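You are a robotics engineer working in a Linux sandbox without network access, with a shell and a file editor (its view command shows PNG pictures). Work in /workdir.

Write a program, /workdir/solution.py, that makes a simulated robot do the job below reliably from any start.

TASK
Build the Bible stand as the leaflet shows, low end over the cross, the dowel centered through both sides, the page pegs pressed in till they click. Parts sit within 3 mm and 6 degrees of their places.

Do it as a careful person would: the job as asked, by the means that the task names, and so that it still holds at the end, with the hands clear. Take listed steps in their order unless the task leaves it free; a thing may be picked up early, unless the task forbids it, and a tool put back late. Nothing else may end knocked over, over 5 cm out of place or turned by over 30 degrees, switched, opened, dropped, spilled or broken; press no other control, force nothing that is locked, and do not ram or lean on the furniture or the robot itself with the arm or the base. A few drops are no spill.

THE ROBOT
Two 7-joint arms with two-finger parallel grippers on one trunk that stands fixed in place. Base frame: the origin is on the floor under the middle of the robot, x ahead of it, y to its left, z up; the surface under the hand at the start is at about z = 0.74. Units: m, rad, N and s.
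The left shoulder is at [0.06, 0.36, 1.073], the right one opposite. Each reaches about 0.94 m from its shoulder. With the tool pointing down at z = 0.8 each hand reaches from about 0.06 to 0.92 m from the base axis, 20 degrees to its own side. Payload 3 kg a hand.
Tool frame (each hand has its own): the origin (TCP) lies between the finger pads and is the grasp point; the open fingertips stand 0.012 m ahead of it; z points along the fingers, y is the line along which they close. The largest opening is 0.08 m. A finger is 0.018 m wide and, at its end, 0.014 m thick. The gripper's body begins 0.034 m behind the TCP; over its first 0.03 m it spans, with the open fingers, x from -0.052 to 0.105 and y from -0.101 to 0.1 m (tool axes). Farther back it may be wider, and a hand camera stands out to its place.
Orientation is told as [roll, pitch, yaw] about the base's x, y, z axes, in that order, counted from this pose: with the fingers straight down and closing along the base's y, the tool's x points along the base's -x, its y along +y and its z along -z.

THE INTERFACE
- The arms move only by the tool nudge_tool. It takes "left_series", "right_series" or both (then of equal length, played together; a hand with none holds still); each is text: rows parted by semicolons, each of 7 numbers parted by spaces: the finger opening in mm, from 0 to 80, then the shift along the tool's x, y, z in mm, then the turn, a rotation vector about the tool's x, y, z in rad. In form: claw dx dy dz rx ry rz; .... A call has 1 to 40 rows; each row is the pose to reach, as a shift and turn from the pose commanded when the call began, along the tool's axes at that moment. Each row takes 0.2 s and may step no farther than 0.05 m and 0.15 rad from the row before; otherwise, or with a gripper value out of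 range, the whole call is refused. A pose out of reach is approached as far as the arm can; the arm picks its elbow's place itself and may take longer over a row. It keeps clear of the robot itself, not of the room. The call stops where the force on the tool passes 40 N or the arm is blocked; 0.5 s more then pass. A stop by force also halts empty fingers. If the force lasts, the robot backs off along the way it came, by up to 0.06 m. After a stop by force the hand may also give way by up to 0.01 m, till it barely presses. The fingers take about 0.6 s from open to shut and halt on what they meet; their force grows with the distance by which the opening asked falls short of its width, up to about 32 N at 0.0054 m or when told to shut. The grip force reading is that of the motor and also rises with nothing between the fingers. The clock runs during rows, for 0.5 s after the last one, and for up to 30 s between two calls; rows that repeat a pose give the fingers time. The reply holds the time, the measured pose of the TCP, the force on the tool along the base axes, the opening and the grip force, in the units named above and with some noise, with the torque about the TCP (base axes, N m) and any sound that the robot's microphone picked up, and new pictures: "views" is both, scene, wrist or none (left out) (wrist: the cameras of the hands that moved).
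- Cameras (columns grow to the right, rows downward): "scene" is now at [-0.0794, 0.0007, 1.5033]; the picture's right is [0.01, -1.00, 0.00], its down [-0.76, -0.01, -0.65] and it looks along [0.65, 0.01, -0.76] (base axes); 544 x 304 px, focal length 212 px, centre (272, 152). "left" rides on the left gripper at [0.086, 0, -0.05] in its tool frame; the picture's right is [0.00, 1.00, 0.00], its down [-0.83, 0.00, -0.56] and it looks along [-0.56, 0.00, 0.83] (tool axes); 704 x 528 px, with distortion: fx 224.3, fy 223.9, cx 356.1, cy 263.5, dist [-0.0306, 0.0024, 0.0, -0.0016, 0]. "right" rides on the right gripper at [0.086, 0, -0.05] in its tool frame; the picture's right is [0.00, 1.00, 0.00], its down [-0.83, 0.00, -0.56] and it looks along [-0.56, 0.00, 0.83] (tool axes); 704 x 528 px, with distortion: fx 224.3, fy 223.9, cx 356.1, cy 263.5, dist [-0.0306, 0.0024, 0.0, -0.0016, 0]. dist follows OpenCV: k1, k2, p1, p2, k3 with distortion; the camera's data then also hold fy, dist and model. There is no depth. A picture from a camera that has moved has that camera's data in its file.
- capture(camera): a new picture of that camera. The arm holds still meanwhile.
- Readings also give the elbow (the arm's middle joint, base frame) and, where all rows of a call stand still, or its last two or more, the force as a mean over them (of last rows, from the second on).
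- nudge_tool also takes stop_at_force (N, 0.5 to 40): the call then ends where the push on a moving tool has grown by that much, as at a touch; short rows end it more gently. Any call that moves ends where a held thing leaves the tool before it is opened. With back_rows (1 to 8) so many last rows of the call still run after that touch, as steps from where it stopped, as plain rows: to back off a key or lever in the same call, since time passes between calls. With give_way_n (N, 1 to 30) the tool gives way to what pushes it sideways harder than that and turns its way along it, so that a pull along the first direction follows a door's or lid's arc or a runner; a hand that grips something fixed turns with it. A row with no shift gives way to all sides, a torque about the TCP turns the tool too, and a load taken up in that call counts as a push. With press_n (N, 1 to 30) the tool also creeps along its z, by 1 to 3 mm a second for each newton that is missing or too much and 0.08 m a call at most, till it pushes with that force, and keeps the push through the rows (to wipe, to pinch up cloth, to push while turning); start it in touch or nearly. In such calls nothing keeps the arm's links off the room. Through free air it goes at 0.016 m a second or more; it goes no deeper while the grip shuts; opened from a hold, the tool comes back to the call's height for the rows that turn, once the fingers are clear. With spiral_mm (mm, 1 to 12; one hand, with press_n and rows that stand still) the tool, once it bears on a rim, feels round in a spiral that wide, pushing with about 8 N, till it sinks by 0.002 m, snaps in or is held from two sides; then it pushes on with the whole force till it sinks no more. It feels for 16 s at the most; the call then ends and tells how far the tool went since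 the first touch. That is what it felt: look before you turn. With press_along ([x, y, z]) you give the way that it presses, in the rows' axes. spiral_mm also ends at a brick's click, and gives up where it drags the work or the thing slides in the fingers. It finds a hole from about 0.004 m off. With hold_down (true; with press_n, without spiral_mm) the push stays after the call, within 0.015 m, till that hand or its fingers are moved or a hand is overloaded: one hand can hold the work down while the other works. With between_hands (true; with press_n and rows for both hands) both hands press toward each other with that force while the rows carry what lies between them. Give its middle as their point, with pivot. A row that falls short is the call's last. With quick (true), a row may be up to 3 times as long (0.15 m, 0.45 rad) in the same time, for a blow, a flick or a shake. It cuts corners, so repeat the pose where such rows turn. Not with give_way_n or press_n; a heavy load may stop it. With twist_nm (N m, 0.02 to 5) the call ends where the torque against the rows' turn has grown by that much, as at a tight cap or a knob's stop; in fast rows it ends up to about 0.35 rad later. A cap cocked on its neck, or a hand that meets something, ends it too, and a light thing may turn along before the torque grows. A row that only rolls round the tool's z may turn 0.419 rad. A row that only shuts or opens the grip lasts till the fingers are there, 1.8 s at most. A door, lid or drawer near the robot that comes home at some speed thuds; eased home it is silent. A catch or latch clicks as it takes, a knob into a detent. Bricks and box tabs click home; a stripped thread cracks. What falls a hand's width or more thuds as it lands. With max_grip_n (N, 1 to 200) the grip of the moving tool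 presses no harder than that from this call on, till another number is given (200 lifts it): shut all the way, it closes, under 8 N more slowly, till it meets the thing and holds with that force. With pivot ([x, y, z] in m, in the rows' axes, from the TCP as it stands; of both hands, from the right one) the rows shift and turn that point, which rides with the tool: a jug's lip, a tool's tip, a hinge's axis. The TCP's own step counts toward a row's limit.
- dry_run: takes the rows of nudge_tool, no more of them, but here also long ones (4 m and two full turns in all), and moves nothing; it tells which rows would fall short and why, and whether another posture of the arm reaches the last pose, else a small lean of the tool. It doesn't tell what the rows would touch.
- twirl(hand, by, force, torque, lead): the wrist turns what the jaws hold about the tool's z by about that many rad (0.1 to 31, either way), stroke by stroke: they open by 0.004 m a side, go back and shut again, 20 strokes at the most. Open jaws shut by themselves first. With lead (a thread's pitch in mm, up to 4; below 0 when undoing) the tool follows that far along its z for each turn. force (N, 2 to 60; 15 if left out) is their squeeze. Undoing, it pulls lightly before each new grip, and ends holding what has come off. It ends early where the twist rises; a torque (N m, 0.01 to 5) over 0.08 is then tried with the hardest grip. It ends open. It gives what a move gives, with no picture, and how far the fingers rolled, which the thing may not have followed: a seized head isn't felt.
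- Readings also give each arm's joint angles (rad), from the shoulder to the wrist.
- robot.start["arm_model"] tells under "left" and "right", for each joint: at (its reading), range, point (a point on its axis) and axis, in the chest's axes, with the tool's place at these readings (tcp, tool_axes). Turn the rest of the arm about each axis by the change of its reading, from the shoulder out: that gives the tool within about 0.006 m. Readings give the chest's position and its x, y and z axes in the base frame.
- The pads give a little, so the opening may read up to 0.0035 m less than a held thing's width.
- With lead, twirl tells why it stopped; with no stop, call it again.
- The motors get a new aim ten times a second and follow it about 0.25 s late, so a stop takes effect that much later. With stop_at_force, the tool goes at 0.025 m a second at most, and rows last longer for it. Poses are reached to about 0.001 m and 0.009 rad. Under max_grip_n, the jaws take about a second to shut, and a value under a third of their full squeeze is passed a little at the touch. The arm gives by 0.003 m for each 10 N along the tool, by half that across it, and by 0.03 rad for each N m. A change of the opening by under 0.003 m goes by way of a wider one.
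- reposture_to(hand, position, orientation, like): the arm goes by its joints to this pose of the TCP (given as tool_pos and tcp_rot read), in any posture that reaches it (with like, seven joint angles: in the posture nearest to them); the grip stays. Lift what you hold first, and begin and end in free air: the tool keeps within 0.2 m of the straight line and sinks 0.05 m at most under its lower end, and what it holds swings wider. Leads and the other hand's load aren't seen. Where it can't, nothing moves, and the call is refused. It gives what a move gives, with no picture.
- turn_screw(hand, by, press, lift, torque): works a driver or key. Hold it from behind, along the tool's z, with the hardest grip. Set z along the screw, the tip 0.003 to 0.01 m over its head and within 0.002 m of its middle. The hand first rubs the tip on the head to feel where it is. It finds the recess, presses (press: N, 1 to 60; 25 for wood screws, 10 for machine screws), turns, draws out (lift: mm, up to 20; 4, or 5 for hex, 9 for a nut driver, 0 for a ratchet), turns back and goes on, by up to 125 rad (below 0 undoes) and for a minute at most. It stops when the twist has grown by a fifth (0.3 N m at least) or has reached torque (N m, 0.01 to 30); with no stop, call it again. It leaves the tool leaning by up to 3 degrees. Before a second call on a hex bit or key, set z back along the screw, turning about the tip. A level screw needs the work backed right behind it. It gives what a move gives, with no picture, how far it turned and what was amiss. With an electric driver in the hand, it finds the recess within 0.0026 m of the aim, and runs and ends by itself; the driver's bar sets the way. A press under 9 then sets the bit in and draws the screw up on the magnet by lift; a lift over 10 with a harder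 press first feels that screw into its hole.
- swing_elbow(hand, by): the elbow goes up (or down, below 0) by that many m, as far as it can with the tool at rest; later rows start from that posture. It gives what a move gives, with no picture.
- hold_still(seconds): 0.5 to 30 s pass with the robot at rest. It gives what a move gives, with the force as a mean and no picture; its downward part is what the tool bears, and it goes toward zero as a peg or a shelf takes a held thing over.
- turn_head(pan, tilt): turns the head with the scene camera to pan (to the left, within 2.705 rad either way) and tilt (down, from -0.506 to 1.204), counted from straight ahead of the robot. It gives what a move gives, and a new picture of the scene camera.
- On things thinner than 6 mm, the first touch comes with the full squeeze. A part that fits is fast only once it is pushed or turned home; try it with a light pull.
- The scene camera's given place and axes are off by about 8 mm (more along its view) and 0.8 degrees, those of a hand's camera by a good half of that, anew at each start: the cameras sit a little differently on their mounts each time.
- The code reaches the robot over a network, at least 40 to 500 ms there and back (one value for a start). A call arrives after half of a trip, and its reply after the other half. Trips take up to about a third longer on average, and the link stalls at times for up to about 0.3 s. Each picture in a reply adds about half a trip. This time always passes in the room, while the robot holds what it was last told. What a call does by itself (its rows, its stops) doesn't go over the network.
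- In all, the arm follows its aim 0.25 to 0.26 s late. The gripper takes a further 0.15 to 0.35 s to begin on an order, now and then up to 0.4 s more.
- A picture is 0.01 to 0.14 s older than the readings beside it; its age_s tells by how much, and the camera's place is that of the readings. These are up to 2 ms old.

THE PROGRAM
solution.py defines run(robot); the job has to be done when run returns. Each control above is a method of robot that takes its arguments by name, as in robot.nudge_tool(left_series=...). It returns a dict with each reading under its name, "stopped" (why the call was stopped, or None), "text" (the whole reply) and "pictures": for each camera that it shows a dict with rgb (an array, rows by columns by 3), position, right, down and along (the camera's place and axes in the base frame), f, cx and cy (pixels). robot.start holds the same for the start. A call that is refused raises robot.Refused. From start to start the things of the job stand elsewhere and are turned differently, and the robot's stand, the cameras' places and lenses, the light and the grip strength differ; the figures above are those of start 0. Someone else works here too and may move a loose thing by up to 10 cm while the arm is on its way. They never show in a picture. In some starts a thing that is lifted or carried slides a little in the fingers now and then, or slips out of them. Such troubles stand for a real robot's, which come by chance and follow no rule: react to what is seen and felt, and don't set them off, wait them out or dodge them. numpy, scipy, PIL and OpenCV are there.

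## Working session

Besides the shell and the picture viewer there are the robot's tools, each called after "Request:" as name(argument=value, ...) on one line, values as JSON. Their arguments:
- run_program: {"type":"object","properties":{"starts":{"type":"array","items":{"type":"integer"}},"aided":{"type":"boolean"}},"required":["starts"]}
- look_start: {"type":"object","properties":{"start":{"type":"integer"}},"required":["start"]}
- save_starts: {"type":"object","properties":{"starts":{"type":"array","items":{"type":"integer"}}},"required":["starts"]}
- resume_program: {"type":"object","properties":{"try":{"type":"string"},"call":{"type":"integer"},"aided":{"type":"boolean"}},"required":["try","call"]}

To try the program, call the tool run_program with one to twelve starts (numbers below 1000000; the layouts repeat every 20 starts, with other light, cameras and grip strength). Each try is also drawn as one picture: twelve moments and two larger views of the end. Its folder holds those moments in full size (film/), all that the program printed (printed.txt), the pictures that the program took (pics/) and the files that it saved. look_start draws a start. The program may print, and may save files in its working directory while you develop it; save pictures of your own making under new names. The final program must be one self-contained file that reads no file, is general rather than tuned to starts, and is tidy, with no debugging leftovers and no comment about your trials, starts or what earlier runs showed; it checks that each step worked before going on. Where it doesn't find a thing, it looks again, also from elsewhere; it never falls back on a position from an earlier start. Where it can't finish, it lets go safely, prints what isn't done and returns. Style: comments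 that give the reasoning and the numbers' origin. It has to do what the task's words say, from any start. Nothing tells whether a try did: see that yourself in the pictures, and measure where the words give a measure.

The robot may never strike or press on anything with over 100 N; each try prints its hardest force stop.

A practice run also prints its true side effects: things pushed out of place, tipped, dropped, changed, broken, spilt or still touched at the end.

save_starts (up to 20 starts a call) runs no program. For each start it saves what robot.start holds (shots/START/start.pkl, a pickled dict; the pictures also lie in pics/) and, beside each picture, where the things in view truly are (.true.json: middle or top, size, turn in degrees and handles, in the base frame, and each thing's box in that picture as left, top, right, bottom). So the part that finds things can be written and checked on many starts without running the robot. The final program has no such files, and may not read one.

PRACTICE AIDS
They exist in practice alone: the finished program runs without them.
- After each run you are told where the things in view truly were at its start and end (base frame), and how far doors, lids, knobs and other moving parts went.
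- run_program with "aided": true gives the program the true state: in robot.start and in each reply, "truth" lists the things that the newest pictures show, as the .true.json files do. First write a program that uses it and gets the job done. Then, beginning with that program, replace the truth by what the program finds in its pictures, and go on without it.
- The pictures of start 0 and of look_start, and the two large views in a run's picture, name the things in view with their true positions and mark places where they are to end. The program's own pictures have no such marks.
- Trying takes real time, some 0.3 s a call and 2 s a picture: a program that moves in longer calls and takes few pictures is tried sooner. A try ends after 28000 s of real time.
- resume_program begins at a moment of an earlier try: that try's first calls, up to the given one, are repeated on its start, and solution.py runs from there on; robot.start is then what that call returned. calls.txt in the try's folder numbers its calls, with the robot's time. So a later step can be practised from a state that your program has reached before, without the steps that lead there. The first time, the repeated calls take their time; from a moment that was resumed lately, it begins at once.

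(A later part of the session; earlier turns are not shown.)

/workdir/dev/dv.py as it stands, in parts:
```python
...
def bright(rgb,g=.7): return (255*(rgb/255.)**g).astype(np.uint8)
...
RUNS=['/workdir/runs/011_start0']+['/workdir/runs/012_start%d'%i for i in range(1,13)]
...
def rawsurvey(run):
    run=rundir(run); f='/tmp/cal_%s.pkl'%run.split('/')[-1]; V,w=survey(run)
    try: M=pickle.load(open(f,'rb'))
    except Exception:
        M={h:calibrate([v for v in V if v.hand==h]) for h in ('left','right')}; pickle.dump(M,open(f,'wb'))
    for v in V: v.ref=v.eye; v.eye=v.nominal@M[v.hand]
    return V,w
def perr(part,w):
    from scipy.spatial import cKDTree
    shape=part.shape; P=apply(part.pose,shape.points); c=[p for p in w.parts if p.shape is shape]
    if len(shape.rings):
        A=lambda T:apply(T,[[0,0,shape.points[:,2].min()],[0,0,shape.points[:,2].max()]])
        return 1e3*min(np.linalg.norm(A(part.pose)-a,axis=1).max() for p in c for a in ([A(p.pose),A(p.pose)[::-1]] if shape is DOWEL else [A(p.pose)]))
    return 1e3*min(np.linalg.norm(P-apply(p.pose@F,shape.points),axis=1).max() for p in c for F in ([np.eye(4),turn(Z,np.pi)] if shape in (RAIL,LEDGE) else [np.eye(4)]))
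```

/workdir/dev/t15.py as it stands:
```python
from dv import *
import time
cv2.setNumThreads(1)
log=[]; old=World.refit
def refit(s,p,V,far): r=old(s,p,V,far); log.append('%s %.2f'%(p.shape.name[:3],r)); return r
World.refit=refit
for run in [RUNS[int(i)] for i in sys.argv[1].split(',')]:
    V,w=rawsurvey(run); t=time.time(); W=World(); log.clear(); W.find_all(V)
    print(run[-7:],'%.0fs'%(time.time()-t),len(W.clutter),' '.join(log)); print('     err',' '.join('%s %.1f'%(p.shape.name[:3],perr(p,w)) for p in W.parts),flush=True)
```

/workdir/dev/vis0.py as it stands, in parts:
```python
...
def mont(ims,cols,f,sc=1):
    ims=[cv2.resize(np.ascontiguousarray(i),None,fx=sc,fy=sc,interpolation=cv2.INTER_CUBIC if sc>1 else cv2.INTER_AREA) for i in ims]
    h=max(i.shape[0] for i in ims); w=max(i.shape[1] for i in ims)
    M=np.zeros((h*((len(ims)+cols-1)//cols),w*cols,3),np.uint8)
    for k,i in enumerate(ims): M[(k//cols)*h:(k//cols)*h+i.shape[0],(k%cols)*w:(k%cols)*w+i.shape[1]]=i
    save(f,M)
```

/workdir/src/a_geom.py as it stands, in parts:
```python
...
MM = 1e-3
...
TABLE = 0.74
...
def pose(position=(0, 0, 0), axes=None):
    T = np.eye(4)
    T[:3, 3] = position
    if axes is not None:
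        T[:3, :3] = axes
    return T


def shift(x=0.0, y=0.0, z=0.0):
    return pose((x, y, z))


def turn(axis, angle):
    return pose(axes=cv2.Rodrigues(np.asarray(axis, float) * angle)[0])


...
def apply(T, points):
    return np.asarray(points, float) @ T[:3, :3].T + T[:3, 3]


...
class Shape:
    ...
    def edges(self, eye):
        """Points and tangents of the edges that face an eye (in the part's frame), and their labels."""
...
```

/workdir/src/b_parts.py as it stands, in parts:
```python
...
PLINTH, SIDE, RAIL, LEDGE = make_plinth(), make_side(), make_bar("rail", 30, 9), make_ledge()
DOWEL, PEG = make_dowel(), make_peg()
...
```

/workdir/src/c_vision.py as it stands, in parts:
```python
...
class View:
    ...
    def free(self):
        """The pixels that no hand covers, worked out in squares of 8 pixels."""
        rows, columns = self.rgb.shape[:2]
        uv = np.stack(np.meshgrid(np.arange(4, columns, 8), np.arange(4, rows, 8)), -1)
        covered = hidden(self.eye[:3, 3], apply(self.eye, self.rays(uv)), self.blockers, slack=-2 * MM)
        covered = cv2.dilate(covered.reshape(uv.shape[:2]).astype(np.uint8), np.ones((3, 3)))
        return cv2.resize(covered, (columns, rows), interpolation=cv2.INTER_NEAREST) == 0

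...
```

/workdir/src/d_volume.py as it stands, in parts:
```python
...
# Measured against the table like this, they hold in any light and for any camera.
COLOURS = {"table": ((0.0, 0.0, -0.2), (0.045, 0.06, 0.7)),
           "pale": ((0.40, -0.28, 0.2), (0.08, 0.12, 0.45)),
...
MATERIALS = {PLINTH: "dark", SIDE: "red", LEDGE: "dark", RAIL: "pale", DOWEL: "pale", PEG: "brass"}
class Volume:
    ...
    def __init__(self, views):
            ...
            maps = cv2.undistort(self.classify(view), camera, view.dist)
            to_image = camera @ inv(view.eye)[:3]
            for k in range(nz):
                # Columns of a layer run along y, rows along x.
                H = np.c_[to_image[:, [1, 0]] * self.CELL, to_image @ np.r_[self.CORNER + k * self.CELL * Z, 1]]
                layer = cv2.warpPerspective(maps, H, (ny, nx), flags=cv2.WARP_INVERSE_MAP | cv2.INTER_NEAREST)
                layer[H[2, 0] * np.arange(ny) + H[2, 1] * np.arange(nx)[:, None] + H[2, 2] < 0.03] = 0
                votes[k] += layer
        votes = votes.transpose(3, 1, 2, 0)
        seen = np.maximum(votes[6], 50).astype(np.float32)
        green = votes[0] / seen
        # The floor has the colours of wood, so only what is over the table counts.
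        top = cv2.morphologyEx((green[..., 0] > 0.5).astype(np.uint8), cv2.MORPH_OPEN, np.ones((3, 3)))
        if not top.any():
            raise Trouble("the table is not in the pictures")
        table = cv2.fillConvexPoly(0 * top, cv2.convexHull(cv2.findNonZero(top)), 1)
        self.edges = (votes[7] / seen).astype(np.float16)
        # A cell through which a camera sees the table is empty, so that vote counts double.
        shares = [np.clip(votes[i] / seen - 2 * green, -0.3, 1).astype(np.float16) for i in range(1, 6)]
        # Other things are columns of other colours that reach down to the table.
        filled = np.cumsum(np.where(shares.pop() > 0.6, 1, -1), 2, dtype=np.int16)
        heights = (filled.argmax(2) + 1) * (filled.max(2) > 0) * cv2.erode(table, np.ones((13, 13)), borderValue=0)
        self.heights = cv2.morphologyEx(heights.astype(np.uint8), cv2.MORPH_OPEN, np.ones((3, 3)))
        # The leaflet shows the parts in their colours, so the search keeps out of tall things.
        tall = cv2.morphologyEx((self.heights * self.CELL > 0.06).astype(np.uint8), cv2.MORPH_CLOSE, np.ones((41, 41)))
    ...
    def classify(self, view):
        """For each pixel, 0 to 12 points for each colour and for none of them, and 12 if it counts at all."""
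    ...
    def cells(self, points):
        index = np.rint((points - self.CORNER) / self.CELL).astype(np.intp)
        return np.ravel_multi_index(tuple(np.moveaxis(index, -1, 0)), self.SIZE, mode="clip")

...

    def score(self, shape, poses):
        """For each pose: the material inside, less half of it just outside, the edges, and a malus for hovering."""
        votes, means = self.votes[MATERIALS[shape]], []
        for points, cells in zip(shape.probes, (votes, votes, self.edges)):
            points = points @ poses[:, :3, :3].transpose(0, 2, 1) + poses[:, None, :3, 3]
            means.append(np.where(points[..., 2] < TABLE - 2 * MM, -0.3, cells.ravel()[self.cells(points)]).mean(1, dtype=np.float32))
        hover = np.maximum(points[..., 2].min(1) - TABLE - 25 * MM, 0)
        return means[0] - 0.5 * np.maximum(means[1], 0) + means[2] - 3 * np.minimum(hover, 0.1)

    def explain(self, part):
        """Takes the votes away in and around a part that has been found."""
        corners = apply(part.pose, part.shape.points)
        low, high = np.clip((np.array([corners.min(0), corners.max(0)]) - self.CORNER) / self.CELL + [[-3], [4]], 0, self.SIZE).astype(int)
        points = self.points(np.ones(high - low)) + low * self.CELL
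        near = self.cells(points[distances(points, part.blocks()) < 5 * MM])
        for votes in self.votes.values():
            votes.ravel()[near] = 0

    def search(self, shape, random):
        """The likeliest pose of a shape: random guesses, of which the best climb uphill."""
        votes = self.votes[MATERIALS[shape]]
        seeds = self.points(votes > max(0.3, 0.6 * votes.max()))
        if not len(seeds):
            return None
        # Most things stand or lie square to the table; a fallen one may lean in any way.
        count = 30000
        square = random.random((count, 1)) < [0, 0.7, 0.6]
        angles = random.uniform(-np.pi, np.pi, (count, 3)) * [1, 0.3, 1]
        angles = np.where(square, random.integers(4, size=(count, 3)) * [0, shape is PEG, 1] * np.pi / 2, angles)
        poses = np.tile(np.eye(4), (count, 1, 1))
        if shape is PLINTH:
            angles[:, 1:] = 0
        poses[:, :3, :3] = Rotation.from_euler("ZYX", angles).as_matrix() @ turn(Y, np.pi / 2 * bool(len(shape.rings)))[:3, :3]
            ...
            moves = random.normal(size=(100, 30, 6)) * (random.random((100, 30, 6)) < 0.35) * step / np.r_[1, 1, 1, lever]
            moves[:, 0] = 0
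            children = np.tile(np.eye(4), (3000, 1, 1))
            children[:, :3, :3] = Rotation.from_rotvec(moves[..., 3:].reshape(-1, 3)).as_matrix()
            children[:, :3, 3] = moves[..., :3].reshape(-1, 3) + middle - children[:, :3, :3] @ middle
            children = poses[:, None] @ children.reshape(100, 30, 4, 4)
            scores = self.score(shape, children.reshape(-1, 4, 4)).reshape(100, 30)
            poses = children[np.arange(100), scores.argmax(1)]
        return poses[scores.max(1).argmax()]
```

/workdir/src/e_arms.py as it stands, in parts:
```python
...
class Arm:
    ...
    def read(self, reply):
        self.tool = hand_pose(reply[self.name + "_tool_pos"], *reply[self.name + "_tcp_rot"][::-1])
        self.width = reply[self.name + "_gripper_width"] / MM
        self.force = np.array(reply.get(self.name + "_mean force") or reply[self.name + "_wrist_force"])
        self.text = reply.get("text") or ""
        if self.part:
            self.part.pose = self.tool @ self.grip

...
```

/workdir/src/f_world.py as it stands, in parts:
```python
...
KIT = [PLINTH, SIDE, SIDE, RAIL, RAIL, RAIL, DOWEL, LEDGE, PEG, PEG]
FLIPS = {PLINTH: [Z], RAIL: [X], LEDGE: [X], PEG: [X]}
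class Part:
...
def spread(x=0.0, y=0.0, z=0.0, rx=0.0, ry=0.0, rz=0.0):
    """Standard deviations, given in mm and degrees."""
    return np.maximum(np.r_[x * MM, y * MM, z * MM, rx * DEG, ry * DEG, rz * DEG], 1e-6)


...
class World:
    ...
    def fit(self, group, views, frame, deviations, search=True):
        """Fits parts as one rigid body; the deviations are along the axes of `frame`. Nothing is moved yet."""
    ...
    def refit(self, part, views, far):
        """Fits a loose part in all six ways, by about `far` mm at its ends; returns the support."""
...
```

```bash
cd /workdir && python3 - <<'EOF'
s=open('/workdir/src/d_volume.py').read()
s=s.replace("votes = votes.transpose(3, 1, 2, 0)","votes = np.ascontiguousarray(votes.transpose(3, 1, 2, 0))")
open('/workdir/src/d_volume.py','w').write(s)
s=open('/workdir/dev/t15.py').read()
s=s.replace("for p in W.parts),flush","for p in W.parts),[(apply(inv(W.plinth.pose),p.pose[:3,3])*1e3).round() for p in W.parts if perr(p,w)>20],flush")
open('/workdir/dev/t15.py','w').write(s)
EOF
cd dev; cat > par.sh <<'EOF'
#!/bin/bash
export OMP_NUM_THREADS=1 OPENBLAS_NUM_THREADS=1
python3 $1 $2 > /tmp/a.txt 2>&1 &
python3 $1 $3 > /tmp/b.txt 2>&1; wait; cat /tmp/a.txt /tmp/b.txt
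EOF
chmod +x par.sh; ./par.sh t15.py 0,1,2,3,4,5 6,7,8,9,10,11,12
```

```text
_start0 23s 9575 pli 0.77 pli 0.65 sid 0.67 sid 0.70 rai 0.71 rai 0.58 rai 0.56 rai 0.40 rai 0.66 rai 0.58 dow 0.62 led 0.66 led 0.52 peg 0.80 peg 0.64 peg 0.59 peg 0.79
     err pli 0.2 sid 0.5 sid 0.5 rai 0.4 rai 234.4 rai 1.1 dow 242.7 led 0.4 peg 0.8 peg 0.6 [array([-126.,   75.,  -31.]), array([-20., 231.,  11.])]
_start1 24s 13965 pli 0.70 pli 0.59 sid 0.57 sid 0.60 rai 0.64 rai 0.51 rai 0.51 rai 0.63 rai 0.57 rai 0.49 dow 0.62 led 0.16 led 0.15 led 0.53 led 0.38 peg 0.70 peg 0.53 peg 0.52 peg 0.38
     err pli 0.3 sid 1.0 sid 1.2 rai 0.6 rai 246.9 rai 5.5 dow 256.5 led 1.4 peg 0.8 peg 43.0 [array([-184.,   63.,   -2.]), array([-53., 229.,  16.]), array([ -60., -235.,   12.])]
_start2 16s 12839 pli 0.74 pli 0.62 sid 0.59 sid 0.66 rai 0.70 rai 0.54 rai 0.49 rai 0.62 rai 0.58 rai 0.48 dow 0.59 led 0.56 led 0.43 peg 0.56 peg 0.72 peg 0.71 peg 0.50
     err pli 0.2 sid 0.9 sid 1.0 rai 1.0 rai 247.2 rai 1.7 dow 242.2 led 0.6 peg 0.4 peg 0.5 [array([-121.,  123.,   -2.]), array([ 32., 213.,  11.])]
_start3 20s 11843 pli 0.71 pli 0.62 sid 0.62 sid 0.66 rai 0.69 rai 0.56 rai 0.67 rai 0.52 rai 0.68 rai 0.57 dow 0.51 led 0.60 led 0.44 peg 0.75 peg 0.56 peg 0.76 peg 0.54
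     err pli 0.3 sid 1.9 sid 1.8 rai 249.0 rai 1.3 rai 1.1 dow 244.2 led 1.0 peg 1.0 peg 0.8 [array([-158.,   70.,   -2.]), array([ 14., 183.,  12.])]
_start4 20s 15525 pli 0.70 pli 0.62 sid 0.57 sid 0.62 rai 0.53 rai 0.65 rai 0.70 rai 0.53 rai 0.34 rai 0.31 rai 0.61 rai 0.50 dow 0.73 led 0.17 led 0.16 led 0.58 led 0.42 peg 0.68 peg 0.48 peg 0.55 peg 0.70
     err pli 0.1 sid 1.1 sid 1.1 rai 319.2 rai 0.8 rai 0.8 dow 1.0 led 0.6 peg 0.9 peg 0.6 [array([-178.,  -26.,   -3.])]
_start5 26s 9311 pli 0.76 pli 0.63 sid 0.65 sid 0.69 rai 0.75 rai 0.59 rai 0.36 rai 0.36 rai 0.77 rai 0.60 rai 0.74 rai 0.59 dow 0.41 dow 0.37 dow 0.60 led 0.38 led 0.35 led 0.47 led 0.43 peg 0.58 peg 0.77 peg 0.57 peg 0.75
     err pli 0.3 sid 0.6 sid 0.6 rai 0.2 rai 0.5 rai 0.3 dow 8.5 led 475.7 peg 0.3 peg 0.5 [array([148., -94., -22.])]
_start6 24s 11221 pli 0.78 pli 0.66 sid 0.62 sid 0.68 rai 0.68 rai 0.53 rai 0.31 rai 0.38 rai 0.65 rai 0.51 rai 0.61 rai 0.49 dow 0.66 led 0.58 led 0.44 peg 0.72 peg 0.48 peg 0.55 peg 0.41
     err pli 0.1 sid 0.5 sid 0.7 rai 0.9 rai 0.8 rai 0.4 dow 0.7 led 0.3 peg 0.4 peg 43.5 [array([  55., -154.,   12.])]
_start7 18s 10594 pli 0.76 pli 0.66 sid 0.62 sid 0.65 rai 0.66 rai 0.52 rai 0.33 rai 0.67 rai 0.62 rai 0.52 dow 0.57 led 0.59 led 0.45 peg 0.55 peg 0.72 peg 0.77 peg 0.59
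     err pli 0.2 sid 0.8 sid 0.9 rai 0.4 rai 248.1 rai 0.3 dow 254.9 led 0.5 peg 0.7 peg 1.1 [array([-131.,   55.,   -2.]), array([-46., 225.,  11.])]
_start8 16s 10484 pli 0.72 pli 0.62 sid 0.63 sid 0.66 rai 0.72 rai 0.58 rai 0.67 rai 0.53 rai 0.69 rai 0.55 dow 0.52 led 0.60 led 0.45 peg 0.74 peg 0.54 peg 0.59 peg 0.78
     err pli 0.3 sid 0.8 sid 0.8 rai 0.8 rai 0.6 rai 241.4 dow 6.7 led 0.7 peg 1.4 peg 0.9 [array([-164.,    4.,   -4.])]
_start9 21s 18089 pli 0.78 pli 0.65 sid 0.63 sid 0.67 rai 0.73 rai 0.57 rai 0.54 rai 0.64 rai 0.65 rai 0.54 dow 0.62 led 0.58 led 0.42 peg 0.73 peg 0.51 peg 0.57 peg 0.76
     err pli 0.2 sid 0.5 sid 0.6 rai 0.9 rai 259.9 rai 0.9 dow 271.6 led 0.6 peg 1.3 peg 0.5 [array([-134.,   63.,   -2.]), array([ 15., 247.,  16.])]
start10 20s 9416 pli 0.69 pli 0.59 sid 0.56 sid 0.60 rai 0.34 rai 0.62 rai 0.61 rai 0.49 rai 0.57 rai 0.49 dow 0.63 led 0.17 led 0.15 led 0.53 led 0.42 peg 0.67 peg 0.46 peg 0.53 peg 0.67
     err pli 0.6 sid 1.0 sid 0.6 rai 291.3 rai 0.9 rai 1.1 dow 290.3 led 0.8 peg 0.5 peg 1.5 [array([-154.,  -41.,   -3.]), array([-23., 179.,  15.])]
start11 30s 3965 pli 0.59 pli 0.52 sid 0.57 sid 0.31 sid 0.23 sid 0.33 sid 0.31 rai 0.61 rai 0.48 rai 0.49 rai 0.56 rai 0.58 rai 0.47 dow 0.64 led 0.29 led 0.29 led 0.28 led 0.22 led 0.16 led 0.20 led 0.33 led 0.34 peg 0.65 peg 0.62 peg 0.67 peg 0.52
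     err pli 0.6 sid 0.8 rai 1.0 rai 288.6 rai 1.0 dow 321.0 peg 0.9 peg 1.7 [array([-139.,   55.,   -2.]), array([ 17., 281.,  16.])]
start12 15s 11451 pli 0.75 pli 0.62 sid 0.64 sid 0.69 rai 0.71 rai 0.55 rai 0.70 rai 0.54 rai 0.39 rai 0.59 dow 0.64 led 0.58 led 0.39 peg 0.59 peg 0.75 peg 0.55 peg 0.69
     err pli 0.1 sid 0.6 sid 0.7 rai 1.0 rai 1.2 rai 258.8 dow 14.1 led 0.6 peg 0.6 peg 0.3 [array([-147.,   42.,   -2.])]
```

```bash
cd /workdir/dev && cat > t16.py <<'EOF'
from dv import *
V,w=rawsurvey(RUNS[int(sys.argv[1])]); vol=Volume(V); ims=[]
pal=np.array([[0,160,0],[255,230,120],[255,0,0],[90,40,120],[255,160,0],[200,200,255]])
for i in map(int,sys.argv[2].split(',')):
    v=V[i]; m=vol.classify(v); ims+=[bright(v.rgb)[::-1,::-1],np.clip(m[...,:6]/12.@pal,0,255).astype(np.uint8)[::-1,::-1]]
ims+=[cv2.resize(np.dstack([np.clip(vol.votes[k][...,:14].max(2).astype(np.float32),0,1)*255 for k in ('red','pale','dark')]).astype(np.uint8)[::-1,::-1],(704,391)),cv2.resize(cv2.applyColorMap(np.clip(np.sqrt(vol.heights/88.)*255,0,255).astype(np.uint8),cv2.COLORMAP_TURBO)[::-1,::-1,::-1],(704,391))]
mont(ims,4,'a.png',.7)
for p in w.parts:
    P=[apply(p.pose,q) for q in p.shape.probes]; vo=vol.votes[MATERIALS[p.shape]].ravel(); print(p.shape.name,vo[vol.cells(P[0])].mean(),vo[vol.cells(P[1])].clip(0).mean(),vol.edges.ravel()[vol.cells(P[2])].mean(),w.fit([p],V,p.pose,spread(1,1,1,.5,.5,.5),False).support)
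EOF
python3 t16.py 11 0,1,4,8,11
```

```text
plinth 0.721 0.4946 0.5664 0.6307368241810624
side 0.6406 0.259 0.5605 0.5735421471705924
side 0.7256 0.2317 0.549 0.6555776428191789
rail 0.6357 0.232 0.605 0.6080866435069601
rail 0.3438 0.1985 0.6553 0.5919232464769701
rail 0.1917 0.0965 0.667 0.5859240339018594
ledge 0.0934 0.02396 0.4626 0.510401878335033
dowel 0.484 0.1078 0.744 0.671041994212304
peg 0.597 0.014046 0.768 0.6911878258832861
peg 0.634 0.00783 0.733 0.6789860642503183
```

View /workdir/dev/a.png

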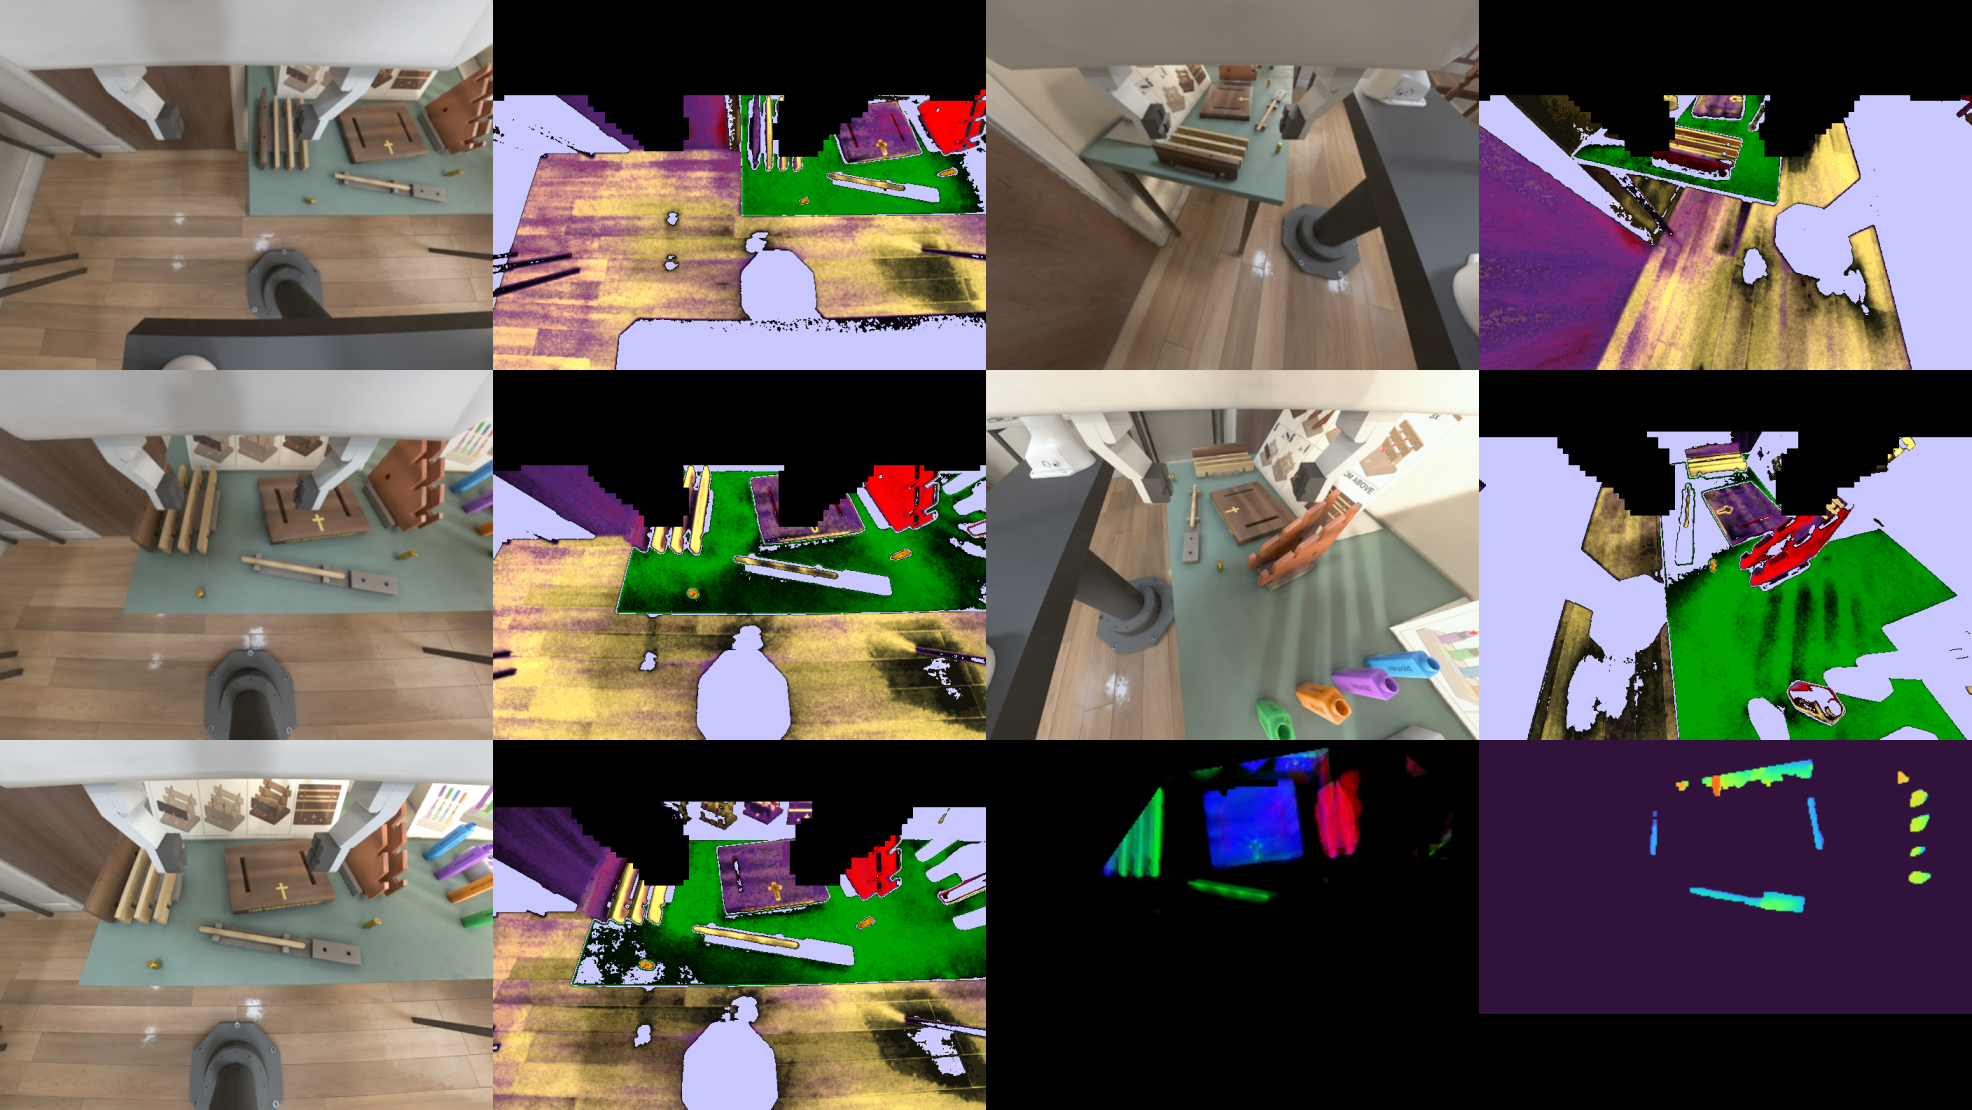

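```bash
cd /workdir && python3 - <<'EOF'
s=open('/workdir/src/c_vision.py').read()
s=s.replace("self.blockers, slack=-2 * MM)","self.blockers)")
open('/workdir/src/c_vision.py','w').write(s)
s=open('/workdir/src/d_volume.py').read()
s=s.replace('"table": ((0.0, 0.0, -0.2), (0.045, 0.06, 0.7))','"table": ((0.01, 0.0, -0.15), (0.06, 0.07, 0.75))')
old=s[s.index("        top = cv2.morph"):s.index("        self.edges =")]
s=s.replace(old,'''        top = cv2.morphologyEx((green[..., 0] > 0.4).astype(np.uint8), cv2.MORPH_OPEN, np.ones((5, 5)))
        table = cv2.rectangle(0 * top, cv2.boundingRect(top), 1, cv2.FILLED)
''')
s=s.replace("np.maximum(votes[6], 50)","np.maximum(votes[6], 40)")
old=s[s.index("    def score("):s.index("    def explain")]
s=s.replace(old,'''    def tally(self, shape, poses):
        """For each pose: the shape's material inside it and just outside, the edges, and its height over the table."""
        votes, means = self.votes[MATERIALS[shape]], []
        for points, cells, below in zip(shape.probes, (votes, votes, self.edges), (-1.5, 0, 0)):
            points = points @ poses[:, :3, :3].transpose(0, 2, 1) + poses[:, None, :3, 3]
            means.append(np.where(points[..., 2] < TABLE - 2 * MM, below, cells.ravel()[self.cells(points)]).mean(1, dtype=np.float32))
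        return *means, points[..., 2].min(1) - TABLE

    def score(self, shape, poses):
        inside, outside, edges, height = self.tally(shape, poses)
        return 1.3 * inside - 0.6 * np.maximum(outside, 0) + edges - 3 * np.clip(height - 25 * MM, 0, 0.1)

''')
s=s.replace("        return poses[scores.max(1).argmax()]","""        middles, found = poses @ np.r_[middle, 1], []
        for i in np.argsort(-scores.max(1)):
            if all(np.linalg.norm(middles[i] - middles[j]) > 15 * MM for j in found):
                found.append(i)
        return poses[found]""").replace("            return None\n","            return []\n").replace("The likeliest pose of a shape:","The likeliest places of a shape, best first:")
open('/workdir/src/d_volume.py','w').write(s)
EOF
cd dev; cat > t17.py <<'EOF'
from dv import *
import time
cv2.setNumThreads(1)
for run in [RUNS[int(i)] for i in sys.argv[1].split(',')]:
    V,w=rawsurvey(run); vol=Volume(V); W=World(); rnd=np.random.default_rng(0); print(run[-7:])
    for sh in (PLINTH,SIDE,RAIL,DOWEL,LEDGE,PEG):
        C=vol.search(sh,rnd); out=[]
        for g in C[:KIT.count(sh)+2]:
            middle = shift(*(sh.points.min(0) + sh.points.max(0)) / 2)
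            parts=[Part(sh,g@f) for f in [np.eye(4)] + [middle @ turn(axis, np.pi) @ inv(middle) for axis in FLIPS.get(sh, [])]]
            sup,p=max(((W.refit(p,V,2.5),p) for p in parts),key=lambda a:a[0]); t=[a[0] for a in vol.tally(sh,p.pose[None])]; e=perr(p,w)
            out.append('%s[%.2f s%.2f i%.2f o%.2f h%.0f e%.0f]'%('*' if e<3 else ' ',vol.score(sh,g[None])[0],sup,t[0],t[1],t[3]*1e3,e))
        print('  ',sh.name[:3],' '.join(out),flush=True)
        for p in w.parts:
            if p.shape is sh: vol.explain(p); W.parts.append(p)
EOF
./par.sh t17.py 0,1,2,4,5,6 8,10,11,12,9
```

```text
_start0
   pli *[1.34 s0.77 i0.67 o0.19 h-0 e0]  [1.09 s0.45 i0.57 o0.18 h0 e200]  [1.08 s0.25 i0.62 o0.19 h-0 e38]
   sid *[1.48 s0.67 i0.65 o0.09 h5 e0] *[1.38 s0.60 i0.58 o0.02 h5 e0]  [1.22 s0.24 i0.55 o0.04 h-3 e198]  [1.16 s0.32 i0.51 o0.05 h2 e39]
   rai *[1.58 s0.71 i0.72 o0.15 h5 e0]  [1.44 s0.36 i0.52 o-0.02 h-3 e232]  [1.36 s0.37 i0.50 o-0.02 h-2 e215] *[1.36 s0.65 i0.54 o0.15 h5 e1]  [1.28 s0.42 i0.58 o0.14 h14 e17]
   dow *[1.72 s0.66 i0.69 o0.03 h11 e0]
   led *[1.11 s0.66 i0.52 o0.17 h5 e0]  [1.09 s0.19 i0.47 o0.20 h18 e393]  [1.08 s0.18 i0.66 o0.18 h25 e410]
   peg *[1.64 s0.79 i0.67 o-0.25 h-1 e1] *[1.57 s0.78 i0.54 o-0.25 h-0 e1]
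_start1
   pli *[1.35 s0.70 i0.69 o0.20 h0 e0]  [1.12 s0.39 i0.59 o0.17 h0 e200]  [1.04 s0.35 i0.56 o0.20 h0 e204]
   sid *[1.47 s0.57 i0.73 o0.17 h6 e1] *[1.45 s0.52 i0.70 o0.06 h6 e1]  [1.29 s0.25 i0.61 o0.05 h13 e38]  [1.19 s0.31 i0.51 o0.11 h10 e38]
   rai *[1.50 s0.64 i0.70 o0.12 h4 e1]  [1.46 s0.63 i0.11 o0.01 h-12 e247]  [1.29 s0.57 i0.51 o0.16 h4 e6]  [1.28 s0.45 i0.55 o0.21 h5 e14]  [1.12 s0.49 i-0.06 o0.04 h-12 e302]
   dow *[1.77 s0.60 i0.75 o0.07 h12 e1]
   led  [1.13 s0.17 i0.50 o0.21 h14 e392]  [1.08 s0.17 i0.67 o0.21 h27 e408]  [1.08 s0.18 i0.42 o0.18 h14 e407]
   peg *[1.52 s0.71 i0.58 o-0.24 h0 e1]
_start2
   pli *[1.13 s0.74 i0.50 o0.12 h-0 e0]  [0.81 s0.39 i0.36 o0.07 h0 e202]  [0.81 s0.41 i0.36 o0.09 h0 e204]
   sid *[1.41 s0.59 i0.63 o0.03 h5 e1] *[1.24 s0.58 i0.49 o-0.01 h5 e1]  [1.18 s0.26 i0.58 o0.02 h2 e21]  [1.14 s0.27 i0.51 o-0.02 h7 e64]
   rai *[1.52 s0.70 i0.67 o0.10 h5 e1] *[1.36 s0.58 i0.60 o0.23 h5 e2]  [1.32 s0.62 i0.08 o-0.01 h-11 e247]  [1.30 s0.58 i0.05 o0.03 h-12 e247] *[1.28 s0.57 i0.57 o0.25 h5 e1]
   dow *[1.65 s0.67 i0.65 o0.09 h12 e0]
   led *[1.03 s0.56 i0.44 o0.11 h5 e1]  [0.87 s0.16 i0.46 o0.15 h22 e394]  [0.82 s0.17 i0.45 o0.12 h25 e399]
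   peg *[1.50 s0.72 i0.50 o-0.24 h0 e0] *[1.46 s0.72 i0.49 o-0.26 h0 e0]
_start4
   pli *[1.39 s0.70 i0.73 o0.19 h0 e0]  [1.12 s0.37 i0.61 o0.18 h0 e200]  [1.07 s0.33 i0.59 o0.21 h0 e33]
   sid *[1.48 s0.57 i0.75 o0.14 h6 e1] *[1.44 s0.53 i0.69 o0.05 h6 e1]  [1.28 s0.24 i0.71 o0.20 h-3 e42]  [1.27 s0.23 i0.61 o0.02 h15 e31]
   rai  [1.48 s0.62 i0.02 o0.01 h-12 e329] *[1.44 s0.70 i0.66 o0.07 h5 e1]  [1.38 s0.65 i0.02 o0.01 h-12 e299]  [1.27 s0.36 i0.57 o0.13 h17 e19]  [1.25 s0.58 i0.54 o0.19 h5 e8]
   dow *[1.78 s0.66 i0.75 o0.03 h12 e0]
   led  [1.13 s0.16 i0.37 o0.33 h12 e387]  [1.09 s0.16 i0.57 o0.34 h18 e375]  [1.06 s0.17 i0.50 o0.20 h17 e397]
   peg *[1.60 s0.70 i0.61 o-0.25 h-0 e1]
_start5
   pli *[1.13 s0.76 i0.46 o0.10 h-0 e0]  [0.84 s0.41 i0.36 o0.07 h0 e200]  [0.77 s0.36 i0.34 o0.05 h0 e202]
   sid *[1.44 s0.65 i0.70 o0.06 h5 e1] *[1.31 s0.58 i0.58 o-0.05 h5 e1]  [1.27 s0.29 i0.62 o0.07 h7 e40]  [1.21 s0.26 i0.62 o0.07 h3 e29]
   rai *[1.52 s0.75 i0.69 o0.04 h5 e0] *[1.27 s0.72 i0.51 o0.12 h5 e0] *[1.26 s0.72 i0.50 o0.11 h4 e0]  [1.25 s0.61 i-0.02 o-0.01 h-12 e262]  [1.24 s0.55 i0.59 o0.15 h5 e22]
   dow *[1.57 s0.68 i0.61 o0.00 h12 e1]  [1.38 s0.56 i0.52 o0.04 h11 e29]  [1.06 s0.40 i0.34 o-0.01 h12 e309]
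   led *[1.07 s0.63 i0.49 o0.15 h4 e1]  [0.93 s0.35 i0.32 o0.13 h3 e493]  [0.90 s0.37 i0.32 o0.15 h13 e488]
   peg *[1.54 s0.78 i0.59 o-0.22 h-0 e1] *[1.49 s0.76 i0.55 o-0.23 h-0 e0]
_start6
   pli *[1.27 s0.78 i0.61 o0.16 h-0 e0]  [0.98 s0.42 i0.47 o0.13 h0 e200]  [0.93 s0.39 i0.46 o0.13 h0 e200]
   sid *[1.54 s0.62 i0.71 o0.09 h5 e1] *[1.38 s0.58 i0.67 o0.10 h5 e1]  [1.35 s0.30 i0.67 o0.05 h5 e48]  [1.25 s0.26 i0.63 o-0.06 h-10 e194]
   rai *[1.56 s0.68 i0.72 o0.11 h5 e1]  [1.40 s0.36 i0.46 o-0.07 h-4 e327] *[1.36 s0.61 i0.60 o0.25 h4 e1]  [1.36 s0.55 i0.59 o0.24 h4 e5]  [1.20 s0.46 i0.49 o0.05 h6 e35]
   dow *[1.65 s0.66 i0.67 o-0.00 h11 e1]
   led *[1.12 s0.58 i0.54 o0.22 h5 e0]  [0.97 s0.15 i0.46 o0.17 h22 e349]  [0.92 s0.36 i0.44 o0.21 h4 e69]
   peg *[1.59 s0.72 i0.61 o-0.22 h0 e0]
_start8
   pli *[1.36 s0.72 i0.66 o0.16 h-0 e0]  [1.02 s0.41 i0.52 o0.14 h-0 e200]  [0.95 s0.35 i0.51 o0.11 h-0 e202]
   sid *[1.45 s0.63 i0.66 o0.07 h4 e1] *[1.38 s0.56 i0.61 o-0.02 h4 e1]  [1.31 s0.27 i0.63 o0.04 h-4 e195]  [1.21 s0.28 i0.59 o0.04 h1 e33]
   rai *[1.56 s0.72 i0.70 o0.01 h4 e1] *[1.52 s0.66 i0.66 o0.12 h4 e1]  [1.41 s0.69 i-0.01 o-0.01 h-13 e241]  [1.05 s0.35 i0.43 o0.08 h-4 e28]
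   dow *[1.71 s0.64 i0.70 o0.10 h11 e1]
   led *[1.13 s0.60 i0.55 o0.15 h4 e1]  [1.09 s0.18 i0.65 o0.22 h20 e351]  [1.05 s0.17 i0.58 o0.20 h20 e356]
   peg *[1.60 s0.76 i0.58 o-0.22 h-1 e1]
start10
   pli *[1.41 s0.69 i0.73 o0.20 h0 e1]  [1.13 s0.39 i0.60 o0.18 h0 e200]  [1.10 s0.23 i0.68 o0.24 h0 e30]
   sid *[1.42 s0.56 i0.64 o0.11 h5 e1] *[1.36 s0.50 i0.63 o0.07 h5 e1]  [1.24 s0.21 i0.64 o0.07 h-3 e194]  [1.22 s0.26 i0.59 o0.04 h0 e32]
   rai  [1.47 s0.62 i0.04 o-0.00 h-12 e292] *[1.41 s0.61 i0.55 o0.10 h5 e1]  [1.41 s0.51 i-0.07 o-0.00 h-12 e297]  [1.39 s0.32 i0.57 o-0.09 h-1 e262] *[1.38 s0.57 i0.54 o0.17 h5 e1]
   dow *[1.75 s0.61 i0.75 o0.07 h12 e1]  [1.46 s0.52 i0.66 o0.10 h11 e27]
   led  [1.16 s0.18 i0.59 o0.27 h17 e369]  [1.13 s0.15 i0.74 o0.35 h24 e351]  [1.10 s0.17 i0.48 o0.18 h21 e356]
   peg *[1.60 s0.67 i0.63 o-0.22 h-0 e1]
start11
   pli *[1.41 s0.59 i0.72 o0.24 h0 e1]  [1.13 s0.36 i0.57 o0.23 h0 e204]  [1.10 s0.31 i0.60 o0.21 h0 e199]
   sid *[1.49 s0.57 i0.74 o0.09 h5 e1] *[1.40 s0.57 i0.67 o0.21 h5 e1]  [1.32 s0.32 i0.59 o0.03 h5 e45]  [1.27 s0.26 i0.69 o0.18 h-2 e194]
   rai *[1.48 s0.61 i0.69 o0.14 h5 e1] *[1.34 s0.55 i0.53 o0.19 h5 e1]  [1.27 s0.44 i0.62 o0.18 h5 e18]  [1.26 s0.43 i0.56 o0.17 h5 e41]  [1.21 s0.50 i0.51 o0.24 h5 e3]
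   dow *[1.42 s0.67 i0.46 o0.01 h13 e2]  [1.22 s0.22 i0.52 o0.40 h40 e488]  [1.21 s0.24 i0.54 o0.38 h55 e506]
   led  [1.22 s0.26 i0.62 o0.44 h-2 e530]  [1.19 s0.26 i0.40 o0.27 h-6 e547]  [1.19 s0.25 i0.61 o0.45 h-2 e500]
   peg *[1.61 s0.67 i0.64 o-0.24 h1 e2] *[1.61 s0.69 i0.52 o-0.25 h1 e1]
start12
   pli *[1.23 s0.75 i0.57 o0.13 h-0 e0]  [0.93 s0.40 i0.46 o0.12 h0 e200]  [0.91 s0.19 i0.52 o0.18 h0 e50]
   sid *[1.60 s0.64 i0.76 o0.06 h5 e1] *[1.44 s0.58 i0.65 o0.01 h5 e1]  [1.23 s0.31 i0.54 o0.05 h4 e44]  [1.20 s0.21 i0.62 o0.07 h-0 e184]
   rai *[1.64 s0.71 i0.78 o0.13 h5 e1] *[1.55 s0.69 i0.72 o0.16 h5 e1]  [1.33 s0.47 i0.19 o-0.01 h-11 e260]  [1.28 s0.55 i0.03 o0.02 h-11 e260]  [1.25 s0.50 i0.59 o0.07 h5 e31]
   dow *[1.68 s0.68 i0.66 o0.05 h11 e0]
   led *[1.06 s0.54 i0.45 o0.16 h4 e1]  [0.95 s0.15 i0.55 o0.21 h23 e369]  [0.89 s0.15 i0.46 o0.25 h21 e382]
   peg *[1.52 s0.75 i0.53 o-0.22 h-0 e1] *[1.46 s0.69 i0.51 o-0.18 h0 e0]
_start9
   pli *[1.29 s0.78 i0.61 o0.17 h-0 e0]  [1.07 s0.38 i0.55 o0.19 h-0 e23]  [1.04 s0.44 i0.51 o0.15 h0 e200]
   sid *[1.48 s0.63 i0.69 o0.09 h5 e1] *[1.39 s0.57 i0.64 o0.04 h5 e1]  [1.33 s0.28 i0.64 o0.04 h10 e40]  [1.22 s0.31 i0.61 o0.13 h1 e40]
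   rai *[1.60 s0.73 i0.75 o0.11 h4 e1]  [1.47 s0.64 i0.08 o0.00 h-12 e260]  [1.46 s0.62 i0.04 o0.03 h-13 e270] *[1.34 s0.65 i0.55 o0.13 h4 e1]  [1.29 s0.59 i0.54 o0.18 h4 e7]
   dow *[1.79 s0.71 i0.76 o0.05 h11 e1]
   led  [1.08 s0.51 i0.59 o0.26 h4 e5]  [1.03 s0.17 i0.54 o0.19 h19 e424]  [0.98 s0.16 i0.52 o0.19 h20 e438]
   peg *[1.66 s0.73 i0.71 o-0.23 h-1 e1] *[1.58 s0.75 i0.55 o-0.25 h-0 e0]
```

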